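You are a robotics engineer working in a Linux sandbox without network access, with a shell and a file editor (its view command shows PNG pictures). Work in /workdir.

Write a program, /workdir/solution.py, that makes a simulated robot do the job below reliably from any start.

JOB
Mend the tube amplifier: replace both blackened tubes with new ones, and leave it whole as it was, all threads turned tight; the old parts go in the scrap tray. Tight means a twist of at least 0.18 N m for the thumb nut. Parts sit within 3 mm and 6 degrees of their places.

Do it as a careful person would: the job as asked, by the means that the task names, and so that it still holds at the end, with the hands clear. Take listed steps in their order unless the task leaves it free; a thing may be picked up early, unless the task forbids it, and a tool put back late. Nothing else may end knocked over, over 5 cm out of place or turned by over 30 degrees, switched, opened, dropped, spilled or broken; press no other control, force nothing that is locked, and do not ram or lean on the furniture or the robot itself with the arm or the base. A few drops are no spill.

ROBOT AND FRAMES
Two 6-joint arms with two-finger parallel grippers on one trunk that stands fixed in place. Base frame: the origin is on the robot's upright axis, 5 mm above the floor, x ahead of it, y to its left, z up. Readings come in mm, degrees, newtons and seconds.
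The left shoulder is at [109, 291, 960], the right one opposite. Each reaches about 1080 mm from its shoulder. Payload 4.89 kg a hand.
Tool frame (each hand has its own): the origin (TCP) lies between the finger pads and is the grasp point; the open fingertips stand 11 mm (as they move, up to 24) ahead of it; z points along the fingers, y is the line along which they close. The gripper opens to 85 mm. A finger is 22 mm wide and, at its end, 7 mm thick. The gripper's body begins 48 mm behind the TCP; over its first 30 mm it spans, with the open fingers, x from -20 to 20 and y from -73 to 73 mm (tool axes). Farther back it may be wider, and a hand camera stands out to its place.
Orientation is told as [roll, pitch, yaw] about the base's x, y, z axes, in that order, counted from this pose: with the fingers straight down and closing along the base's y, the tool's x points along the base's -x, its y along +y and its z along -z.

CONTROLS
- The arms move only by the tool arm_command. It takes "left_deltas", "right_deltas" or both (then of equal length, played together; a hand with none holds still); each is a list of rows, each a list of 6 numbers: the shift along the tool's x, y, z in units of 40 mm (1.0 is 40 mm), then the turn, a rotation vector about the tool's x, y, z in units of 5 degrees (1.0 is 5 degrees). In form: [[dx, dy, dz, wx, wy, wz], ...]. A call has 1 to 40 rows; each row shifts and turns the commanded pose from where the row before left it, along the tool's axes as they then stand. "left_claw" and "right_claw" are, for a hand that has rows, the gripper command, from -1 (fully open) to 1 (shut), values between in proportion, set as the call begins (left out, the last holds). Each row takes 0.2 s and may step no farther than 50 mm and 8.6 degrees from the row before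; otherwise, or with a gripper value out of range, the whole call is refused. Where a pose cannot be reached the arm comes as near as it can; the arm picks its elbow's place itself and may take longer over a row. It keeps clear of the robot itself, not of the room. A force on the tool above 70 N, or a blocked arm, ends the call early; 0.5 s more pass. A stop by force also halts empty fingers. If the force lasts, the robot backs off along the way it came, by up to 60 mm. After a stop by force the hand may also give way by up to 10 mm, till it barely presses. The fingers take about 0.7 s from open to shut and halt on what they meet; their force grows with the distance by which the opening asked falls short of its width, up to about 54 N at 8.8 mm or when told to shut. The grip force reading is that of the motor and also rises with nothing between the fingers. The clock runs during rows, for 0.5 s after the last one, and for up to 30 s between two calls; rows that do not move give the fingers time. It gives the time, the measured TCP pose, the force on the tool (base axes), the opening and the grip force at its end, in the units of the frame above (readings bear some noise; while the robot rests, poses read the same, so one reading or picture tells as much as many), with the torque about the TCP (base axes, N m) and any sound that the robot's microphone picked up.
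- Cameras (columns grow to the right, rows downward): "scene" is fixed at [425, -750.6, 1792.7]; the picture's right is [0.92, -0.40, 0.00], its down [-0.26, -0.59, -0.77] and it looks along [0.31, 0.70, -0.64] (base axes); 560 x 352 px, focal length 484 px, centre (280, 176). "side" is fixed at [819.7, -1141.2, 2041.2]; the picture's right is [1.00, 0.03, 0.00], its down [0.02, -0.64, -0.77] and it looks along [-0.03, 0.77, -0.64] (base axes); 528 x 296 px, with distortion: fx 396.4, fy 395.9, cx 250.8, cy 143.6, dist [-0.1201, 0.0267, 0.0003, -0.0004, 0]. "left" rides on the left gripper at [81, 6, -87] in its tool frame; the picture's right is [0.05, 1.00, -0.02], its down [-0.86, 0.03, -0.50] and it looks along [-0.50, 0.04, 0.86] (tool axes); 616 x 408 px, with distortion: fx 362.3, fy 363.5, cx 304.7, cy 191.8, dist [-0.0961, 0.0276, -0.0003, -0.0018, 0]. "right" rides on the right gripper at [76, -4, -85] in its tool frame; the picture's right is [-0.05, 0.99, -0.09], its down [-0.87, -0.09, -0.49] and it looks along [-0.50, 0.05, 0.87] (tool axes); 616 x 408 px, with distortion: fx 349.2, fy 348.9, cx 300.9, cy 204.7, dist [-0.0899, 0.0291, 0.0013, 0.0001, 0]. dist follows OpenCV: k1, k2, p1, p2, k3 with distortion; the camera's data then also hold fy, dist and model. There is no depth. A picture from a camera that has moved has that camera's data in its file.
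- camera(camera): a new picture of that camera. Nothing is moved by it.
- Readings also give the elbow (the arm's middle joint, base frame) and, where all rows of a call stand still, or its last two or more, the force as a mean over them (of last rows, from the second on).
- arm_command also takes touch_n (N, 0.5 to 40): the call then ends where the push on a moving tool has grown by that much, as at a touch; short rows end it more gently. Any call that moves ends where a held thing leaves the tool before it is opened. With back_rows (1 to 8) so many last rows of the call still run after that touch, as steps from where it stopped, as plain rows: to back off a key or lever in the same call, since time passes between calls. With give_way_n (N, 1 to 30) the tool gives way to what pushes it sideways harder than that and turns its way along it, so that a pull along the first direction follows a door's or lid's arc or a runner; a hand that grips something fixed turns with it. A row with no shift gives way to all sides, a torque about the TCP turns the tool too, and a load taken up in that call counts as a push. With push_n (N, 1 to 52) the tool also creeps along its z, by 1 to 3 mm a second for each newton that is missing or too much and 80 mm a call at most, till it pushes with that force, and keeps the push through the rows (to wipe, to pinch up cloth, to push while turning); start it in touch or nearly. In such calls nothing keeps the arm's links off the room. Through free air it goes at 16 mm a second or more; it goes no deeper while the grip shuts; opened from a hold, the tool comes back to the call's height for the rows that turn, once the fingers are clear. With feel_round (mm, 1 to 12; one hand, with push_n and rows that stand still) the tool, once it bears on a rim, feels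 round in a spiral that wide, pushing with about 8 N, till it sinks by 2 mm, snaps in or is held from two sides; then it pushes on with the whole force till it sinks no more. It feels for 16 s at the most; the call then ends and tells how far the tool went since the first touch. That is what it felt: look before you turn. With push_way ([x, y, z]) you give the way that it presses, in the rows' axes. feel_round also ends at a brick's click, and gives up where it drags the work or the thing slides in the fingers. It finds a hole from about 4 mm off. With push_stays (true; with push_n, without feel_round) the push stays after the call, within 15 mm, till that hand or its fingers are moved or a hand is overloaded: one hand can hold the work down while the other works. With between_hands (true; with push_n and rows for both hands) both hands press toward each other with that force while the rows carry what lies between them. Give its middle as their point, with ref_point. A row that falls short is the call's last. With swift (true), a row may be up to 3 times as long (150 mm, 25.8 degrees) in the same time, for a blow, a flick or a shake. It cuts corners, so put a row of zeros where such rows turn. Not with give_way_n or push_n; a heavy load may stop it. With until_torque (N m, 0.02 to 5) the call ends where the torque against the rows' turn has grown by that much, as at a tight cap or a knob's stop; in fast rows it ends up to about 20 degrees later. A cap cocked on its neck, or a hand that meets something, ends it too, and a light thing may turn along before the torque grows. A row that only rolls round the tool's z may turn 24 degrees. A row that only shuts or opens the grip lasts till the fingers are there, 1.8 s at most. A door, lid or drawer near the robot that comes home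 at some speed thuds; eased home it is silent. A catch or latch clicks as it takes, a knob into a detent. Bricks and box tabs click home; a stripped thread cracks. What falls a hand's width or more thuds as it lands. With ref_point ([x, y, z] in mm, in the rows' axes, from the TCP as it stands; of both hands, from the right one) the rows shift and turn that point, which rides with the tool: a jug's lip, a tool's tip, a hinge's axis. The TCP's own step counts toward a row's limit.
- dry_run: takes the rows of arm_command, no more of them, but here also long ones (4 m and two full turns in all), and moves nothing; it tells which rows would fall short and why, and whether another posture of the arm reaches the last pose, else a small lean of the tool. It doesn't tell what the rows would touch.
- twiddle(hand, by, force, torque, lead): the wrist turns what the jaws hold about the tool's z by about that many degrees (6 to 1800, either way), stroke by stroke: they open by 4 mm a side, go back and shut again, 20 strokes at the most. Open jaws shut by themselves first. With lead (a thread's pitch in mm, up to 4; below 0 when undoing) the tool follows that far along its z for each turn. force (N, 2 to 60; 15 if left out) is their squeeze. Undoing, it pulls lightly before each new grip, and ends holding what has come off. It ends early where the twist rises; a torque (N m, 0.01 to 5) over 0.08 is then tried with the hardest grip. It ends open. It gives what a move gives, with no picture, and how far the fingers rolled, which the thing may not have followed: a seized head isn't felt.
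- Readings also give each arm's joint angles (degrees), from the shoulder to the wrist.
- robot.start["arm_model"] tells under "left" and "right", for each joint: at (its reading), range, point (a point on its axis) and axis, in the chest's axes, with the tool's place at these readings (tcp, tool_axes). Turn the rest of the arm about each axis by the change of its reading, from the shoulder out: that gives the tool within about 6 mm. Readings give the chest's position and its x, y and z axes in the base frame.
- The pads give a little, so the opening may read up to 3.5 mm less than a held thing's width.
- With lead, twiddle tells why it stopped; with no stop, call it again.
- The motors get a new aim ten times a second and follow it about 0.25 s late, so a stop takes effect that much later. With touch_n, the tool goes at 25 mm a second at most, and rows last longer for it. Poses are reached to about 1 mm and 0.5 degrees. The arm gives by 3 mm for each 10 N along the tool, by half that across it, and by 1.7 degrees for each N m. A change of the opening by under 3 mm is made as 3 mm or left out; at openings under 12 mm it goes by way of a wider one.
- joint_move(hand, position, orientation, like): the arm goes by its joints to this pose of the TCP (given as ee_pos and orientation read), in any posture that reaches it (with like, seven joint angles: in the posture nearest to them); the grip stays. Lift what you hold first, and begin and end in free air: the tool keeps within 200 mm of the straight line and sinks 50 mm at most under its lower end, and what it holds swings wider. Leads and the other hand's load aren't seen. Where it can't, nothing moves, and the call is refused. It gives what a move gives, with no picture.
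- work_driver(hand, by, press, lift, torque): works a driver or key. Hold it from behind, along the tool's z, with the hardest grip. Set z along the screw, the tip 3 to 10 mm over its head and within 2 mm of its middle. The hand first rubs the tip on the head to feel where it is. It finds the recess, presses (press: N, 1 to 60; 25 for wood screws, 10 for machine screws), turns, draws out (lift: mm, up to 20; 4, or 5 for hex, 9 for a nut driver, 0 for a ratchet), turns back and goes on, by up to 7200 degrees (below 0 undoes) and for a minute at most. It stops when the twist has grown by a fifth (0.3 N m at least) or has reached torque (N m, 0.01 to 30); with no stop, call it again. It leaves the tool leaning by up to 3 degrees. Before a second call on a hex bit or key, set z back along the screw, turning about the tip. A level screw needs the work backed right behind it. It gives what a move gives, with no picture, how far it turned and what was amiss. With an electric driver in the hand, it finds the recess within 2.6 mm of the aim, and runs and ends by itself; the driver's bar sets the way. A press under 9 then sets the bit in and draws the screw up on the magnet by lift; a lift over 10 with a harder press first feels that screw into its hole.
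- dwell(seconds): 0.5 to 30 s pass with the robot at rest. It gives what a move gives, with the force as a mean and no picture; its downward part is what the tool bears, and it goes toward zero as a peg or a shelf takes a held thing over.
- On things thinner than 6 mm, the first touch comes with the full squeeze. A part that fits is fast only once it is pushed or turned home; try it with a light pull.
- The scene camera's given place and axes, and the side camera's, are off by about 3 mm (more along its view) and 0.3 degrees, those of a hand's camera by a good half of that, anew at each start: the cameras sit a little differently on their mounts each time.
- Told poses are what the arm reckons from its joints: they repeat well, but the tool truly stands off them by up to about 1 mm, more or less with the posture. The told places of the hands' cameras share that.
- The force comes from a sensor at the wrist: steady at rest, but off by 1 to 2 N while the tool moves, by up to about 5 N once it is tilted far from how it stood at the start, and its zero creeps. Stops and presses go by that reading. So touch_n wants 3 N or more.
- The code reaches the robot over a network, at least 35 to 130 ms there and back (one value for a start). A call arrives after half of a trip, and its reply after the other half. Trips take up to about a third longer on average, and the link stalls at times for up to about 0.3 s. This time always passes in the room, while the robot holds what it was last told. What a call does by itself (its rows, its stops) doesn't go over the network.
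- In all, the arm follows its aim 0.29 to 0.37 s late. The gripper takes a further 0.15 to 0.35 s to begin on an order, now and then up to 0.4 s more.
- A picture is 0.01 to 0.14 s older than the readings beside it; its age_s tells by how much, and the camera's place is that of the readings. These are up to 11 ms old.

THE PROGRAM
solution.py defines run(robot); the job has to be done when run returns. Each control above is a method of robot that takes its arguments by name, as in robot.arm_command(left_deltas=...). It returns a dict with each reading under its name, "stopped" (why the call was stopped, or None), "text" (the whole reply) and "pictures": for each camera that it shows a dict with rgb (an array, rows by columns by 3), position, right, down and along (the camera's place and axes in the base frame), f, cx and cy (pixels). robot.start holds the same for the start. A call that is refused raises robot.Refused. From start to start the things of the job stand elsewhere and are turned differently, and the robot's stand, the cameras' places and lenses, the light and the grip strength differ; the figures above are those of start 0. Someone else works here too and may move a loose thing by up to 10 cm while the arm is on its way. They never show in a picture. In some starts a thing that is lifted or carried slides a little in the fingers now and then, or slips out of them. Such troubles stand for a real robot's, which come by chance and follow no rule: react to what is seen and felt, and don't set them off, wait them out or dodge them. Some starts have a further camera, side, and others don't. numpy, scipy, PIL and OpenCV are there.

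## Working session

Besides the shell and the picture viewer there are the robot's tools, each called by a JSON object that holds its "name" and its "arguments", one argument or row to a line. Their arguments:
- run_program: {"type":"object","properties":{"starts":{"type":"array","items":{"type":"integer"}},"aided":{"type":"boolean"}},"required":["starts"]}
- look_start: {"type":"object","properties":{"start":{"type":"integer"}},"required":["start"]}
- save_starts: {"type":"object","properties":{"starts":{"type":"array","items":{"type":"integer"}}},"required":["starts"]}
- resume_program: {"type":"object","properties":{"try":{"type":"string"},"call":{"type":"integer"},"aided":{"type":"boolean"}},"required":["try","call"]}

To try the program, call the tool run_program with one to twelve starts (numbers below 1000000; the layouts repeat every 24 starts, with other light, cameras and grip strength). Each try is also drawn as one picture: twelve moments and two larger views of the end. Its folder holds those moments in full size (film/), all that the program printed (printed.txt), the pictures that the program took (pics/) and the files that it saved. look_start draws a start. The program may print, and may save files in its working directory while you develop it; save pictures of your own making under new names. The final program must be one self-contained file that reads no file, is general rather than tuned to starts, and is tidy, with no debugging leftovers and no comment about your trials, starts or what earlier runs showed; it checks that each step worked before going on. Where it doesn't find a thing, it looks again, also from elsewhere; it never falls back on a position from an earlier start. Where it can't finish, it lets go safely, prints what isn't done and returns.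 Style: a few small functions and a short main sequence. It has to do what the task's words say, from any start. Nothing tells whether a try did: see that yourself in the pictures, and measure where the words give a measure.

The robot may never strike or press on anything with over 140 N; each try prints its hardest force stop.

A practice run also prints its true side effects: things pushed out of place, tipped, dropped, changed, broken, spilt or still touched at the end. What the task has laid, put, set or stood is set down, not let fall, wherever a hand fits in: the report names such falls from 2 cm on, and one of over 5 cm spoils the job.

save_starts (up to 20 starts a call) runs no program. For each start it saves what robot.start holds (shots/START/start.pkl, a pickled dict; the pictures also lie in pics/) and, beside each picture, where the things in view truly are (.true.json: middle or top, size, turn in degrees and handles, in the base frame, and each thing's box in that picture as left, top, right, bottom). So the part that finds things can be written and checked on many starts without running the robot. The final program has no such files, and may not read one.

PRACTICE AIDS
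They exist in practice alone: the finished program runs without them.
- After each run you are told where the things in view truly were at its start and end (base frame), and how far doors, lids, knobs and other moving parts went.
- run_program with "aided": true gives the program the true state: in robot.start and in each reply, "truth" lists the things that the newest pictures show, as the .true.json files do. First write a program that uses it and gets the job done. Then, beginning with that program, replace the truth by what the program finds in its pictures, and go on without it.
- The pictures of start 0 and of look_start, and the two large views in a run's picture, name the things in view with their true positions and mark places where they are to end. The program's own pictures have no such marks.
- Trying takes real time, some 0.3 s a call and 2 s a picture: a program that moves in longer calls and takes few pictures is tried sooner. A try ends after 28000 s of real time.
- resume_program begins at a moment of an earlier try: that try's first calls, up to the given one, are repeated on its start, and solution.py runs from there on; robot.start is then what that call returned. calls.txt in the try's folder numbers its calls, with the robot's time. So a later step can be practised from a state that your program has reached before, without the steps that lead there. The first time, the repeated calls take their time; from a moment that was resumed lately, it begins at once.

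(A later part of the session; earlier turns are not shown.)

View /workdir/v/a.png

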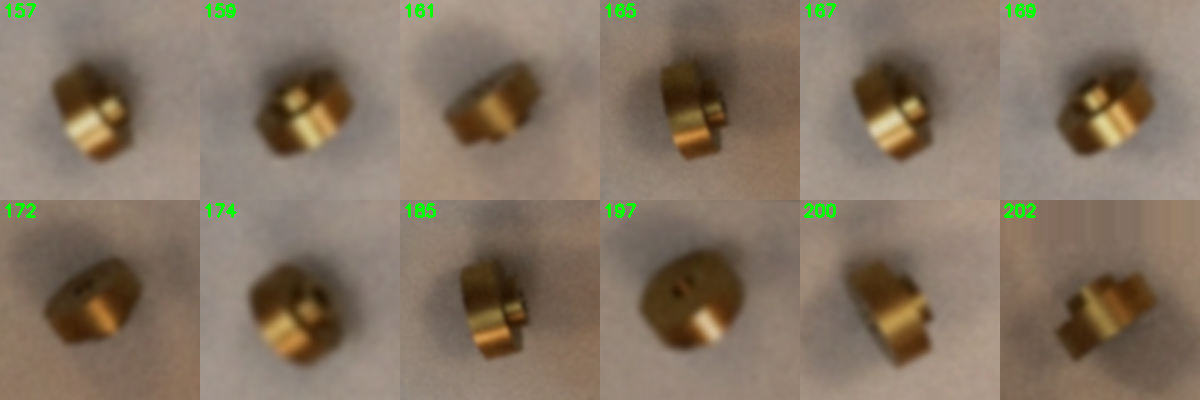

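```bash
cd /workdir && ls && wc -l src/*
```

```text
benches.pkl
build.py
cal.pkl
dbg.py
dev.py
dump.py
e1.py
e30.py
e31.py
ed.py
geo.py
gold.pkl
le.pkl
lg.py
lib.py
mont.py
o1.txt
o2.txt
pics
runs
shots
sight.pkl
sn.py
solution.py
src
src_30
src_37
src_40
src_46
src_ok28
src_ok29
src_old1
src_old2
src_old3
start0
strip.py
survey_exp.py
t1.py
t10.out
t10.py
t11.py
t12.py
t13.py
t14.py
t15.py
t16.py
t17.py
t18.py
t19.py
t2.py
t20.py
t21.py
t3.py
t30.py
t31.py
t32.py
t33.py
t34.py
t35.py
t36.pkl
t36.py
t37.py
t4.py
t40.py
t41.py
t42.py
t43.py
t44.py
t5.py
t50.py
t51.py
t6.py
t7.py
t8.py
t9.py
tl.py
tubes.pkl
tw.py
v
vh.py
vl.py
vp.py
x1.py
x_cage.py
x_drag.py
x_flip.py
x_flip2.py
x_park.py
x_tip.py
   94 src/a_geo.py
   96 src/b_arm.py
  207 src/c_pic.py
  205 src/d_hand.py
  449 src/e_parts.py
  295 src/f_bench.py
  201 src/g_moves.py
  106 src/z_main.py
 1653 total
```

```bash
cd /workdir && cat src/a_geo.py src/b_arm.py src/c_pic.py
```

```text
"""Mend the tube amplifier: open it, swap both blackened tubes and close it again.

Lengths are in mm and angles in degrees.  A pose is a 4 x 4 matrix in the base frame.
"""
from contextlib import suppress
from functools import lru_cache
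from itertools import product
from operator import itemgetter

import cv2
import numpy as np
from scipy import ndimage
from scipy.optimize import least_squares
from scipy.spatial.transform import Rotation

X, Y, Z = np.eye(3)


class Trouble(Exception):
    """A step did not work out."""


# ---------------------------------------------------------------- geometry

def unit(v):
    return v / np.linalg.norm(v, axis=-1, keepdims=True)


def shift(x=0.0, y=0.0, z=0.0):
    pose = np.eye(4)
    pose[:3, 3] = x, y, z
    return pose


def turn(axis, angle):
    pose = np.eye(4)
    pose[:3, :3] = cv2.Rodrigues(np.radians(angle) * np.asarray(axis, float))[0]
    return pose


def frame(origin, y, z):
    """The pose at origin with this z axis, and its y axis as near to y as can be."""
    z = unit(z)
    x = unit(np.cross(y, z))
    pose = shift(*origin)
    pose[:3, :3] = np.column_stack([x, np.cross(z, x), z])
    return pose


def level(x, y, z, yaw=0.0):
    return shift(x, y, z) @ turn(Z, yaw)


def inv(pose):
    return np.linalg.inv(pose)


def at(pose, points=(0.0, 0.0, 0.0)):
    """Points of a pose's frame in the base frame; without points, its origin."""
    return np.asarray(points, float) @ pose[:3, :3].T + pose[:3, 3]


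def bearing(v):
    return np.degrees(np.arctan2(v[1], v[0]))


def apart(a, b):
    return np.linalg.norm(at(a) - at(b))


def nudged(pose, step):
    """The pose after a shift (step[:3]) and a turn (step[3:6]) along its own axes."""
    return pose @ shift(*step[:3]) @ turn(step[3:6], 1.0)


def step_between(a, b):
    change = inv(a) @ b
    return np.r_[at(change), Rotation.from_matrix(change[:3, :3]).as_rotvec(degrees=True)]


def straight(start, end, stride):
    """Poses from start to end that lie at most stride and 7 degrees apart."""
    step = step_between(start, end)
    count = int(max(np.linalg.norm(step[:3]) / stride, np.linalg.norm(step[3:]) / 7)) + 1
    return [nudged(start, step * (i + 1) / count) for i in range(count)]


def lattice(*ticks):
    return np.array(list(product(*ticks)), float)


FINGERS_DOWN = turn(Y, 180)

first = itemgetter(0)

# ---------------------------------------------------------------- arm model

ARM_BASE = np.array([60.0, 420.0, 960.0])     # of the left arm; the right one mirrors it
ARM_LENGTH, WRIST_ASIDE, WRIST_LINK, HAND_LENGTH = 815.0, 134.0, 100.0, 242.2
ROLL_LIMIT = 171.0
MIRROR = {"left": np.eye(4), "right": np.diag([1.0, -1.0, 1.0, 1.0])}


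def posture_of(side, pose):
    """A tool pose as (swing of the arm, wrist's reach, wrist's height, pitch, side lean, roll)."""
    pose = MIRROR[side] @ pose @ MIRROR[side]
    wrist = at(pose, [0, 0, -HAND_LENGTH]) - ARM_BASE
    swing = bearing(wrist) + np.degrees(np.arcsin(min(1.0, WRIST_ASIDE / np.hypot(*wrist[:2]))))
    back = turn(Z, -swing)
    local, wrist = back @ pose, at(back, wrist)
    pitch, lean = np.arctan2(local[0, 2], -local[2, 2]), np.arcsin(np.clip(local[1, 2], -1, 1))
    roll = np.arctan2(-local[1, 0], local[1, 1])
    return np.array([swing, wrist[0] - WRIST_LINK * np.cos(pitch), wrist[2] - WRIST_LINK * np.sin(pitch),
                     *np.degrees([pitch, lean, roll])])


def wrist_of(posture):
    swing, reach, height, pitch = posture[:4]
    return level(*ARM_BASE, swing) @ shift(reach, -WRIST_ASIDE, height) @ turn(Y, -pitch)


def pose_of(side, posture):
    hand = wrist_of(posture) @ shift(WRIST_LINK) @ turn(X, posture[4]) @ turn(Z, posture[5])
    return MIRROR[side] @ hand @ FINGERS_DOWN @ shift(z=HAND_LENGTH) @ MIRROR[side]


def reaches(side, pose):
    reach, height, pitch, lean, roll = posture_of(side, pose)[1:]
    return (250 < np.hypot(reach, height) < ARM_LENGTH and -50 < pitch < 66 and abs(lean) < 62
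            and abs(roll) < ROLL_LIMIT)


def fingertip(width):
    """How far the fingertips stand ahead of the TCP at this opening."""
    return np.sqrt(57.5 ** 2 - (width / 2 - 5.5) ** 2) - 33.2


def beads(start, end, radius, count):
    """A row of balls (x, y, z, radius)."""
    return np.linspace([*start, radius], [*end, radius], count)


def placed(pose, balls):
    return np.column_stack([at(pose, balls[:, :3]), balls[:, 3]])


PALM = np.vstack([beads((0, 0, -105), (0, 0, -262), 43, 7), beads((50, 0, -120), (88, 0, -104), 25, 3),
                  beads((0, -45, -75), (0, 45, -75), 21, 6)])


@lru_cache(maxsize=None)
def finger_balls(width):
    """Balls that fill the fingers and their links at this opening, in the tool frame."""
    tip, pad, rows = fingertip(width), width / 2, []
    for x, y in product((-1, 0, 1), (-1, 1)):
        rows += [beads((7.8 * x, y * (pad + 3.4), tip - 3), (7.8 * x, y * (pad + 3.4), tip - 35), 3.4, 7),
                 beads((5 * x, y * (pad + 9), tip - 9), (5 * x, y * (pad + 10.5), tip - 38), 3.7, 6),
                 beads((6 * x, y * (pad + 12), tip - 45), (6 * x, y * (pad + 19), tip - 48), 7.5, 2),
                 beads((12 * x, y * (pad + 8), tip - 45), (12 * x, y * 14, -75), 7.5, 4),
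                 beads((6 * x, y * (pad + 25), tip - 51), (3 * x, y * 62, -76), 8, 4)]
    return np.vstack(rows)


def arm_balls(side, posture):
    """Balls round the wrist and the end of the forearm, with a margin, in the base frame."""
    wrist = wrist_of(posture)
    links = np.vstack([beads((0, 0, 0), (100, 0, 0), 62, 4), beads((0, 0, 0), (0, 135, 0), 63, 5)])
    slope = np.degrees(np.arctan2(posture[2], posture[1])
                       - np.arccos(min(1.0, np.hypot(*posture[1:3]) / ARM_LENGTH)))
    forearm = wrist @ turn(Y, posture[3] - slope)
    return placed(MIRROR[side], np.vstack([placed(wrist, links),
                                           placed(forearm, beads((25, 127, 0), (-245, 127, 0), 61, 9))]))


def block(pose, low, high, radius=0.0):
    """A solid: the box between two corners in a pose's frame, grown by a radius."""
    low, high = np.array(low, float), np.array(high, float)
    return inv(pose @ shift(*(low + high) / 2)), (high - low) / 2, radius


def gaps(points, solids):
    """How far each point lies from the nearest solid."""
    intos, halves, radii = map(np.array, zip(*solids))
    beyond = np.abs(points @ intos[:, :3, :3].transpose(0, 2, 1) + intos[:, None, :3, 3]) - halves[:, None]
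    outside = np.linalg.norm(np.maximum(beyond, 0), axis=2) + np.minimum(beyond.max(axis=2), 0)
    return (outside - radii[:, None]).min(axis=0)


def clearance(balls, solids):
    return (gaps(balls[:, :3], solids) - balls[:, 3]).min()


# ---------------------------------------------------------------- pictures

class Picture:
    """A camera's picture with the geometry to measure in it."""

    def __init__(self, shot):
        self.rgb = cv2.GaussianBlur(np.asarray(shot["rgb"], np.float32), (0, 0), 0.7)
        self.pose = frame(shot["position"], np.array(shot["down"]), np.array(shot["along"]))
        self.focal, self.centre = np.array([shot["f"], shot.get("fy", shot["f"])]), [shot["cx"], shot["cy"]]
        self.dist = shot.get("dist", np.zeros(5))

    def pixels(self, points):
        local = at(inv(self.pose), points)
        depth = np.maximum(local[..., 2], 1.0)
        x, y = local[..., 0] / depth, local[..., 1] / depth
        k1, k2, p1, p2, k3 = self.dist
        r2 = np.minimum(x * x + y * y, 2.0)
        radial = 1 + r2 * (k1 + r2 * (k2 + r2 * k3)) + np.clip(2 * (p1 * y + p2 * x), -0.1, 0.1)
        return np.stack([x * radial + p2 * r2, y * radial + p1 * r2], axis=-1) * self.focal + self.centre

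    def pitch(self, point):
        """The size of a pixel at a point."""
        return np.linalg.norm(point - at(self.pose)) / self.focal[0]

    def sample(self, pixels):
        """The colours at these pixels; NaN where nothing is seen."""
        places = [pixels[..., 1], pixels[..., 0]]
        return np.stack([ndimage.map_coordinates(self.rgb[..., c], places, order=1, cval=np.nan)
                         for c in range(3)], axis=-1)

    def colours(self, points):
        return self.sample(self.pixels(points))

    def plan(self, centre, span, cell):
        """The points of a level square grid round centre, and the colours seen at them."""
        ticks = np.arange(-round(span / cell), round(span / cell) + 1) * cell
        grid = np.stack(np.meshgrid(ticks, ticks, [0.0], indexing="ij"), axis=-1)[:, :, 0] + centre
        return grid, self.colours(grid)

    def blot(self, balls):
        """Leave out what these balls cover."""
        for ball, pixel in zip(balls, self.pixels(balls[:, :3])):
            if np.abs(pixel).max() < 2000:
                radius = int((ball[3] + 1.5) / self.pitch(ball[:3]))
                cv2.circle(self.rgb, pixel.astype(int).tolist(), radius, [np.nan] * 3, -1)


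def triangulate(pictures, sightings):
    """The point where the lines of sight meet; sightings holds a point on each of them."""
    eyes = np.array([at(picture.pose) for picture in pictures])
    across = [np.eye(3) - np.outer(ray, ray) for ray in unit(sightings - eyes)]
    return np.linalg.solve(sum(across), sum(a @ eye for a, eye in zip(across, eyes)))


def darkness(rgb):
    return -np.log(np.clip(rgb.mean(axis=-1), 60, 170))


def blueness(rgb):
    return np.log((rgb[..., 2] + 15) / (rgb[..., :2].mean(axis=-1) + 15))


def redness(rgb):
    return np.log((rgb[..., 0] + 20) / (rgb[..., 1] + 20))


def blur(values, sigma):
    """A Gaussian mean that leaves out NaN."""
    known = np.isfinite(values)
    total, weight = (cv2.GaussianBlur(a.astype(np.float32), (0, 0), sigma) for a in (np.nan_to_num(values), known))
    return np.where(known, total / np.maximum(weight, 1e-6), np.nan)


def spots(picture, centre, span, radius, feature, count):
    """The places at centre's height where a patch of this radius stands out most by a feature."""
    grid, rgb = picture.plan(centre, span, radius / 6)
    excess = np.nan_to_num(blur(feature(rgb), 3.2) - blur(feature(rgb), 7.0))
    peaks = (excess == ndimage.maximum_filter(excess, 11)) & (excess > 0.03)
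    return grid[peaks][np.argsort(-excess[peaks])[:count]]


def contrast(picture, values, bodies, margin):
    """How clearly the silhouette of some convex bodies stands out in a picture's values from a margin round it."""
    outlines = [picture.pixels(body) for body in bodies]
    rim, corners = int(margin / picture.pitch(bodies[0][0])) + 2, np.vstack(outlines)
    box = [corners.min(axis=0) - rim - 1, corners.max(axis=0) + rim + 2]
    low, high = np.clip(box, 0, values.shape[::-1]).astype(int)
    share = min(1.0, np.prod(high - low) / np.prod(np.ptp(corners, axis=0) + 2 * rim))
    if share < 0.3:
        return 0.0
    values = values[low[1]:high[1], low[0]:high[0]]
    inside = np.zeros(values.shape, np.uint8)
    for outline in outlines:
        cv2.fillConvexPoly(inside, cv2.convexHull(((outline - low) * 16).astype(np.int32)), 1, shift=4)
    around = cv2.dilate(inside, np.ones((2 * rim + 1,) * 2, np.uint8)) - inside
    means, spreads = np.transpose([np.ravel(cv2.meanStdDev(values, mask=mask)) for mask in (inside, around)])
    return share * around.any() * max(0.0, means[0] - means[1]) / np.sqrt(spreads @ spreads + 0.02)


def climb(merit, pose, stride, angle):
    """Improve a level pose by ever smaller shifts and turns: (merit, pose)."""
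    best, steps = merit(pose), np.diag([stride] * 3 + [angle] * 3)[[0, 1, 5]]
    for size in (1, 0.5, 0.25, 0.12):
        before = None
        while best != before:
            before = best
            for step in np.vstack([steps, -steps]) * size:
                best, pose = max((best, pose), (merit(nudged(pose, step)), nudged(pose, step)), key=first)
    return best, pose


# ---------------------------------------------------------------- outlines

# An outline is an array of short strokes (n x 2 points) that lie along a thing's edges.

def line(start, end, count):
    points = np.linspace(start, end, count + 1)
    return np.stack([points[:-1], points[1:]], axis=1)


def circle(radius, z=0.0, y=0.0, count=24):
    angles, radius = line(0, 2 * np.pi, count), radius / np.cos(np.pi / count)
    return np.stack([radius * np.cos(angles), radius * np.sin(angles) + y, np.full_like(angles, z)], axis=-1)


def rectangle(width, length, corner=4.0):
    x, y = width / 2, length / 2
    half = np.vstack([line((x, corner - y, 0), (x, y - corner, 0), int(length / 6)),
                      line((corner - x, y, 0), (x - corner, y, 0), int(width / 3))])
    return np.vstack([half, -half])


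def near_half(eye, rim):
    return rim[unit(rim.mean(axis=1)[:, :2]) @ eye[:2] > 0.15 * np.hypot(*eye[:2])]


def flanks(eye, radius, low, high, count, y=0.0):
    """The sides of an upright cylinder as seen from a point."""
    x = radius * min(0.9, radius / np.hypot(eye[0], eye[1] - y))
    side = line((x, np.sqrt(radius ** 2 - x ** 2), low), (x, np.sqrt(radius ** 2 - x ** 2), high), count)
    return at(level(0, y, 0, bearing(eye - y * Y)), np.vstack([side, side * [1, -1, 1]]))


def sweep(picture, outline_from, pose, span, turns=(0,)):
    """The level shift (up to span) and the turn that lay an outline best on a picture's edges: (merit, pose).

    outline_from(eye) gives the outline in its own frame as it is seen from a point.
    """
    eye, centre = at(picture.pose), at(pose)
    cell = max(picture.pitch(centre), span / 130)
    poses = [shift(*centre) @ turn(Z, angle) @ shift(*-centre) @ pose for angle in turns]
    rays = [at(p, outline_from(at(inv(p), eye))) - eye for p in poses]
    flats = [(eye - centre + ray * (centre - eye)[2] / ray[..., 2:])[..., :2] / cell for ray in rays]
    rim, reach = min(400, int(np.abs(np.vstack(flats)).max()) + 1), int(span / cell)
    slopes = np.gradient(np.sqrt(picture.plan(centre, (rim + reach) * cell, cell)[1]), axis=(0, 1))
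    edges = np.array([np.linalg.norm(slopes[1] * np.cos(a) - slopes[0] * np.sin(a), axis=-1)
                      for a in np.radians(range(0, 180, 15))], np.float32)
    edges = ndimage.gaussian_filter(np.sqrt(np.minimum(np.nan_to_num(edges), 1.2)), (0, 0.8, 0.8))
    edges -= 0.7 * edges.mean(axis=0)
    found = []
    for turned, flat in zip(poses, flats):
        ways = np.round(bearing((flat[:, 1] - flat[:, 0]).T) / 15).astype(int) % 12
        cells = np.clip(np.round(flat.mean(axis=1)).astype(int) + rim, 0, 2 * rim)
        merit = sum(edges[way, i:i + 2 * reach + 1, j:j + 2 * reach + 1] for way, (i, j) in zip(ways, cells))
        best = np.array(np.unravel_index(merit.argmax(), merit.shape))
        found.append((merit.max() / len(flat), shift(*(best - reach) * cell) @ turned))
    return max(found, key=first)


def nearest_edges(picture, outline, reach):
    """For each stroke the best edge within reach: its pixel, its normal and a weight, NaN where it is not in view."""
    ends = picture.pixels(outline)
    middles, normals = ends.mean(axis=1), unit((ends[:, 1] - ends[:, 0])[:, ::-1] * [1, -1] + 1e-9)
    span = max(2.5, reach / picture.pitch(outline.mean(axis=(0, 1))))
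    offsets = np.arange(-int(4 * span) - 4, int(4 * span) + 5) / 4
    light = picture.sample(middles[:, None] + offsets[:, None] * normals[:, None]) ** 2
    tones = light / (light.mean(axis=1, keepdims=True) + 100) ** 0.75 / 4
    strength = ndimage.gaussian_filter1d(np.linalg.norm(tones[:, 8:] - tones[:, :-8], axis=-1), 1.5, axis=1)
    peaks = (strength[:, 1:-1] > strength[:, :-2]) & (strength[:, 1:-1] >= strength[:, 2:])
    merit = peaks * np.sqrt(strength[:, 1:-1]) * np.exp(-0.7 * (offsets[5:-5] / span) ** 2)
    pixels = middles + offsets[5:-5][merit.argmax(axis=1), None] * normals
    return pixels, normals, np.clip((merit.max(axis=1) - 0.45) / 0.7, 0, 1)


def fit(pictures, outline_from, pose, give, reaches=(2.5, 2.0, 1.2, 0.8), in_view=0.7):
    """Fit a pose to the edges in the pictures: (share of the outline that lies on edges, pose).

    give tells how far the pose may be off along and about each of its axes, in_view how much of it should show.
    """
    start, values = pose, np.zeros(6)
    for reach in reaches:
        outlines = [outline_from(at(inv(pose), at(picture.pose))) for picture in pictures]
        pixels, normals, weights = map(np.concatenate, zip(*(
            nearest_edges(picture, at(pose, outline), reach) for picture, outline in zip(pictures, outlines))))

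        def misses(v):
            drawn = [picture.pixels(at(nudged(start, v * give), outline.mean(axis=1)))
                     for picture, outline in zip(pictures, outlines)]
            return ((np.vstack(drawn) - pixels) * normals).sum(axis=1)

        values = least_squares(lambda v: np.r_[misses(v) * np.nan_to_num(weights), np.tile(v, 16) / 2], values,
                               loss="cauchy", f_scale=reach).x
        pose = nudged(start, values * give)
    hits = (np.abs(misses(values)) < 1.3) * np.nan_to_num(weights)
    return hits.sum() / max(np.isfinite(weights).sum(), in_view * len(weights)), pose
```

```bash
cd /workdir && cat src/d_hand.py
```

```text
# ---------------------------------------------------------------- one hand

STILL = np.zeros(6)
ALONG_PADS = (1, 0, 1, 0, 1, 0)           # the shifts and turns of a part that closing the fingers does not take out
OPEN, HARDEST = 85.0, 15.0                # the widest opening, and the squeeze that gives the hardest grip
REST = level(470, 400, 1150) @ FINGERS_DOWN
SIGHT = np.array([-0.40, 0.0, 0.92])      # the camera's line of sight past the fingers
OPEN_PADS = np.vstack([line(*edge) * [1, k, 1] for k in (-1, 1) for edge in (
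    ((-10.8, 42.65, -20), (-10.8, 42.65, 4), 10), ((-6, 42.65, 10.8), (6, 42.65, 10.8), 10),
    ((11, 43, 7.7), (11, 48, 7.7), 8), ((11, 49.15, 1), (11, 49.15, 6.5), 5))])


class Hand:
    """One arm with its gripper and camera, its latest readings and the part that it holds."""

    def __init__(self, robot, side):
        self.robot, self.side, self.base = robot, side, at(MIRROR[side], ARM_BASE)
        self.part, self.taken_from, self.hold = None, None, None      # hold is the tool's pose in the frame of the part
        self.tare, self.bracing = 0.0, False      # the upward force in free air; whether it holds the chassis down
        self.heard = ""                           # the sounds since it took the part
        self.read(robot.start)
        picture = Picture(robot.start["pictures"][side])
        self.told_mount = inv(self.pose) @ picture.pose
        self.mount, self.mount_share = self.told_mount, 0.6
        self.calibrate(picture)

    def read(self, reply):
        side = self.side
        roll, pitch, yaw = reply[side + "_orientation"]
        self.pose = level(*reply[side + "_ee_pos"], yaw) @ turn(Y, pitch) @ turn(X, roll) @ FINGERS_DOWN
        self.force, self.twist = np.array(reply[side + "_wrist_force"]), reply[side + "_wrist_torque"][2]
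        self.width, self.stopped = reply[side + "_width"], reply["stopped"] or ""
        self.heard += str(reply.get("heard") or "")

    def call(self, control, **arguments):
        try:
            self.read(control(**arguments))
        except self.robot.Refused as refusal:
            raise Trouble(refusal) from refusal

    def play(self, steps, width=None, **feeling):
        """Run steps (mm and degrees along the tool's axes). A stop that was not felt for is trouble."""
        rows = (np.reshape(steps, (-1, 6)) / [40, 40, 40, 5, 5, 5]).tolist()
        claw = {} if width is None else {self.side + "_claw": float(np.clip(1 - 2 * width / OPEN, -1, 1))}
        for start in range(0, len(rows), 40):
            self.call(self.robot.arm_command, **{self.side + "_deltas": rows[start:start + 40]}, **claw, **feeling)
            if self.stopped and not feeling or "left the tool" in self.stopped:
                raise Trouble(self.stopped)
            if self.stopped:
                break

    def grip(self, width):
        self.play([STILL], width)

    def follow(self, poses, **options):
        self.play([step_between(a, b) for a, b in zip([self.pose, *poses], poses)] + [STILL], **options)

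    def move(self, goal, stride=30.0, **options):
        """Go straight to a pose, by at most stride a row."""
        self.follow([self.eased(pose) for pose in straight(self.pose, goal, stride)], **options)

    def settle(self, goal):
        """Go just to a pose that is near."""
        for _ in range(3):
            if np.abs(step_between(self.pose, self.eased(goal))).max() > 0.35:
                self.move(goal, 15)

    def rise(self, height, stride=20.0, **feeling):
        self.move(shift(z=height) @ self.pose, stride, **feeling)

    def lower(self, goal, beyond):
        """Go down to a pose, and on by up to beyond, till something is touched: the height left over the pose."""
        near = shift(z=min(5, self.over(goal))) @ goal
        way = straight(self.pose, near, 5) + straight(near, shift(z=-beyond) @ goal, 1.5)
        self.follow([self.eased(pose) for pose in way], touch_n=4)
        return self.over(goal)

    def over(self, pose):
        return self.pose[2, 3] - pose[2, 3]

    def press(self, force, **feeling):
        self.play([STILL] * 10, push_n=force, push_way=(-self.pose[2, :3]).tolist(), **feeling)

    def brace(self, pose):
        """Come down on the deck at a pose and stay pressed on it, without pushing it sideways."""
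        if abs(self.lower(pose, 10)) > 7:
            raise Trouble("the fingers do not find the deck")
        self.bracing, idle = True, self.force
        self.press(48)
        self.play([np.r_[0.2 * (self.force - idle)[:2] @ self.pose[:2, :3], 0, 0, 0]])

    def relax(self):
        """Back off till the hand no longer presses."""
        for _ in range(6):
            if self.force[2] > self.tare + 3:
                self.rise((self.force[2] - self.tare) * 0.3, 4)

    def is_anchored(self):
        """Whether what is held stands a light pull; if not, it is lifted a little."""
        for _ in range(3):
            start = self.pose
            self.rise(6, 0.8, touch_n=5)
            if not self.stopped or self.over(start) < 1:
                break
        return bool(self.stopped)

    def is_laden(self):
        """Whether more hangs on the hand than any one part weighs."""
        return self.force[2] < self.tare - 11

    def lift(self, height):
        """Lift what is held and tell whether it came freely; if it did not, go back down."""
        start = self.pose
        self.rise(height, 5, touch_n=9)
        if self.stopped or self.is_laden():
            self.move(start, 3)
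            return False
        return True

    def spin(self, angle, pace=23.0, pitch=0.0, **feeling):
        """Roll clockwise about the fingers, by pace a row, along a thread of this pitch."""
        count = max(1, int(np.ceil(abs(angle) / pace)))
        self.play([np.array([0, 0, pitch / 360, 0, 0, 1]) * angle / count] * count, **feeling)

    def roll(self):
        """How far the wrist stands clockwise from the middle of its range."""
        return -MIRROR[self.side][1, 1] * posture_of(self.side, self.pose)[5]

    def eased(self, pose, pivot=20 * Z, most=45):
        """The pose, leaned away from the arm's base about a point of the tool as little as it takes to reach it."""
        axis = unit(np.cross(at(pose, pivot) - self.base, Z)) @ pose[:3, :3]
        leaned = (pose @ shift(*pivot) @ turn(axis, angle) @ shift(*-pivot) for angle in range(most))
        return next((option for option in leaned if reaches(self.side, option)), pose)

    def balls(self, pose, width):
        load = [placed(inv(self.hold), self.part.balls)] if self.part else []
        return np.vstack([placed(pose, np.vstack([PALM, finger_balls(width), *load])),
                          arm_balls(self.side, posture_of(self.side, pose))])

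    def solids(self, pose, width):
        balls = np.vstack([placed(pose, np.vstack([PALM, finger_balls(width)[::4] + [0, 0, 0, 3]])),
                           arm_balls(self.side, posture_of(self.side, pose))])
        return [block(shift(*ball[:3]), 0 * Z, 0 * Z, 1.2 * ball[3]) for ball in balls]

    def comfort(self, pose, width, solids):
        """How well the hand can come down to a pose among the solids: 0 at best, minus infinity if it cannot."""
        if not reaches(self.side, self.eased(pose, most=5)):
            return -np.inf
        balls, gap = self.balls(pose, width), np.inf
        for height in (0, 12, 24):
            gap = min(gap, clearance(placed(shift(z=height), balls), solids))
            if gap < -0.5:
                return -np.inf
        strain = ((posture_of(self.side, pose)[3:] / (60, 58, 180)) ** 4).sum()
        return -10 / (gap + 0.7) - 5 * (not reaches(self.side, pose)) - strain

    def route(self, goal, lifts):
        """Poses that lead to the goal, with the wrist raised by lifts after the start and before the end."""
        start, end = posture_of(self.side, self.pose), posture_of(self.side, goal)
        stops, poses = [start, start.copy(), end.copy(), end], []
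        for stop, lift in zip(stops[1:3], lifts):
            stop[2] += lift
            stop[1] = min(stop[1], np.sqrt(ARM_LENGTH ** 2 - stop[2] ** 2))
        for a, b in zip(stops, stops[1:]):
            probes = [pose_of(self.side, posture) for posture in np.linspace(a, b, 6)]
            steps = 5 * np.array([step_between(p, q) for p, q in zip(probes, probes[1:])])
            count = max(np.linalg.norm(steps[:, :3], axis=1).max() / 36, np.linalg.norm(steps[:, 3:], axis=1).max() / 8)
            poses += [pose_of(self.side, posture) for posture in np.linspace(a, b, int(count + 0.999) + 1)[1:]]
        return poses or [goal]

    def travel(self, goal, solids, width=None):
        """Go to a pose, and the fingers to a width, by the lowest route that keeps clear of the solids."""
        def room(pose):
            return min(clearance(self.balls(pose, span), solids) for span in {self.width, width} - {None})

        ends = [(pose, room(pose) - 2) for pose in (self.pose, goal)]
        for lifts in sorted(product((0, 30, 70, 120, 180, 260), repeat=2), key=sum):
            poses = self.route(goal, lifts)
            halves = [nudged(a, step_between(a, b) / 2) for a, b in zip([self.pose, *poses], poses)]
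            if all(room(pose) > min(18, *(gap + apart(pose, end) / 20 for end, gap in ends))
                   for pose in halves + poses):
                self.follow(poses, width=width)
                self.tare = self.force[2]
                return
        raise Trouble("there is no clear way for the %s hand" % self.side)

    def calibrate(self, picture):
        """Find how the camera truly sits on the hand from the open fingers in its picture."""
        picture.pose = self.told_mount
        for depth in (-3, 0, 3):
            pose = sweep(picture, lambda eye: OPEN_PADS, shift(z=depth), 7)[1]
            share, pose = fit([picture], lambda eye: OPEN_PADS, pose, (9, 9, 9, 0, 0, 0.3), (1.5, 1.0, 0.7))
            if share > self.mount_share:
                self.mount, self.mount_share = inv(pose) @ self.told_mount, share

    def look(self):
        picture = Picture(self.robot.camera(camera=self.side)["pictures"][self.side])
        self.pose = picture.pose @ inv(self.told_mount)
        if self.width > OPEN - 0.5 and self.mount_share < 0.9:
            self.calibrate(picture)
        picture.pose = self.pose @ self.mount
        picture.blot(placed(self.pose, finger_balls(self.width)))
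        return picture
```

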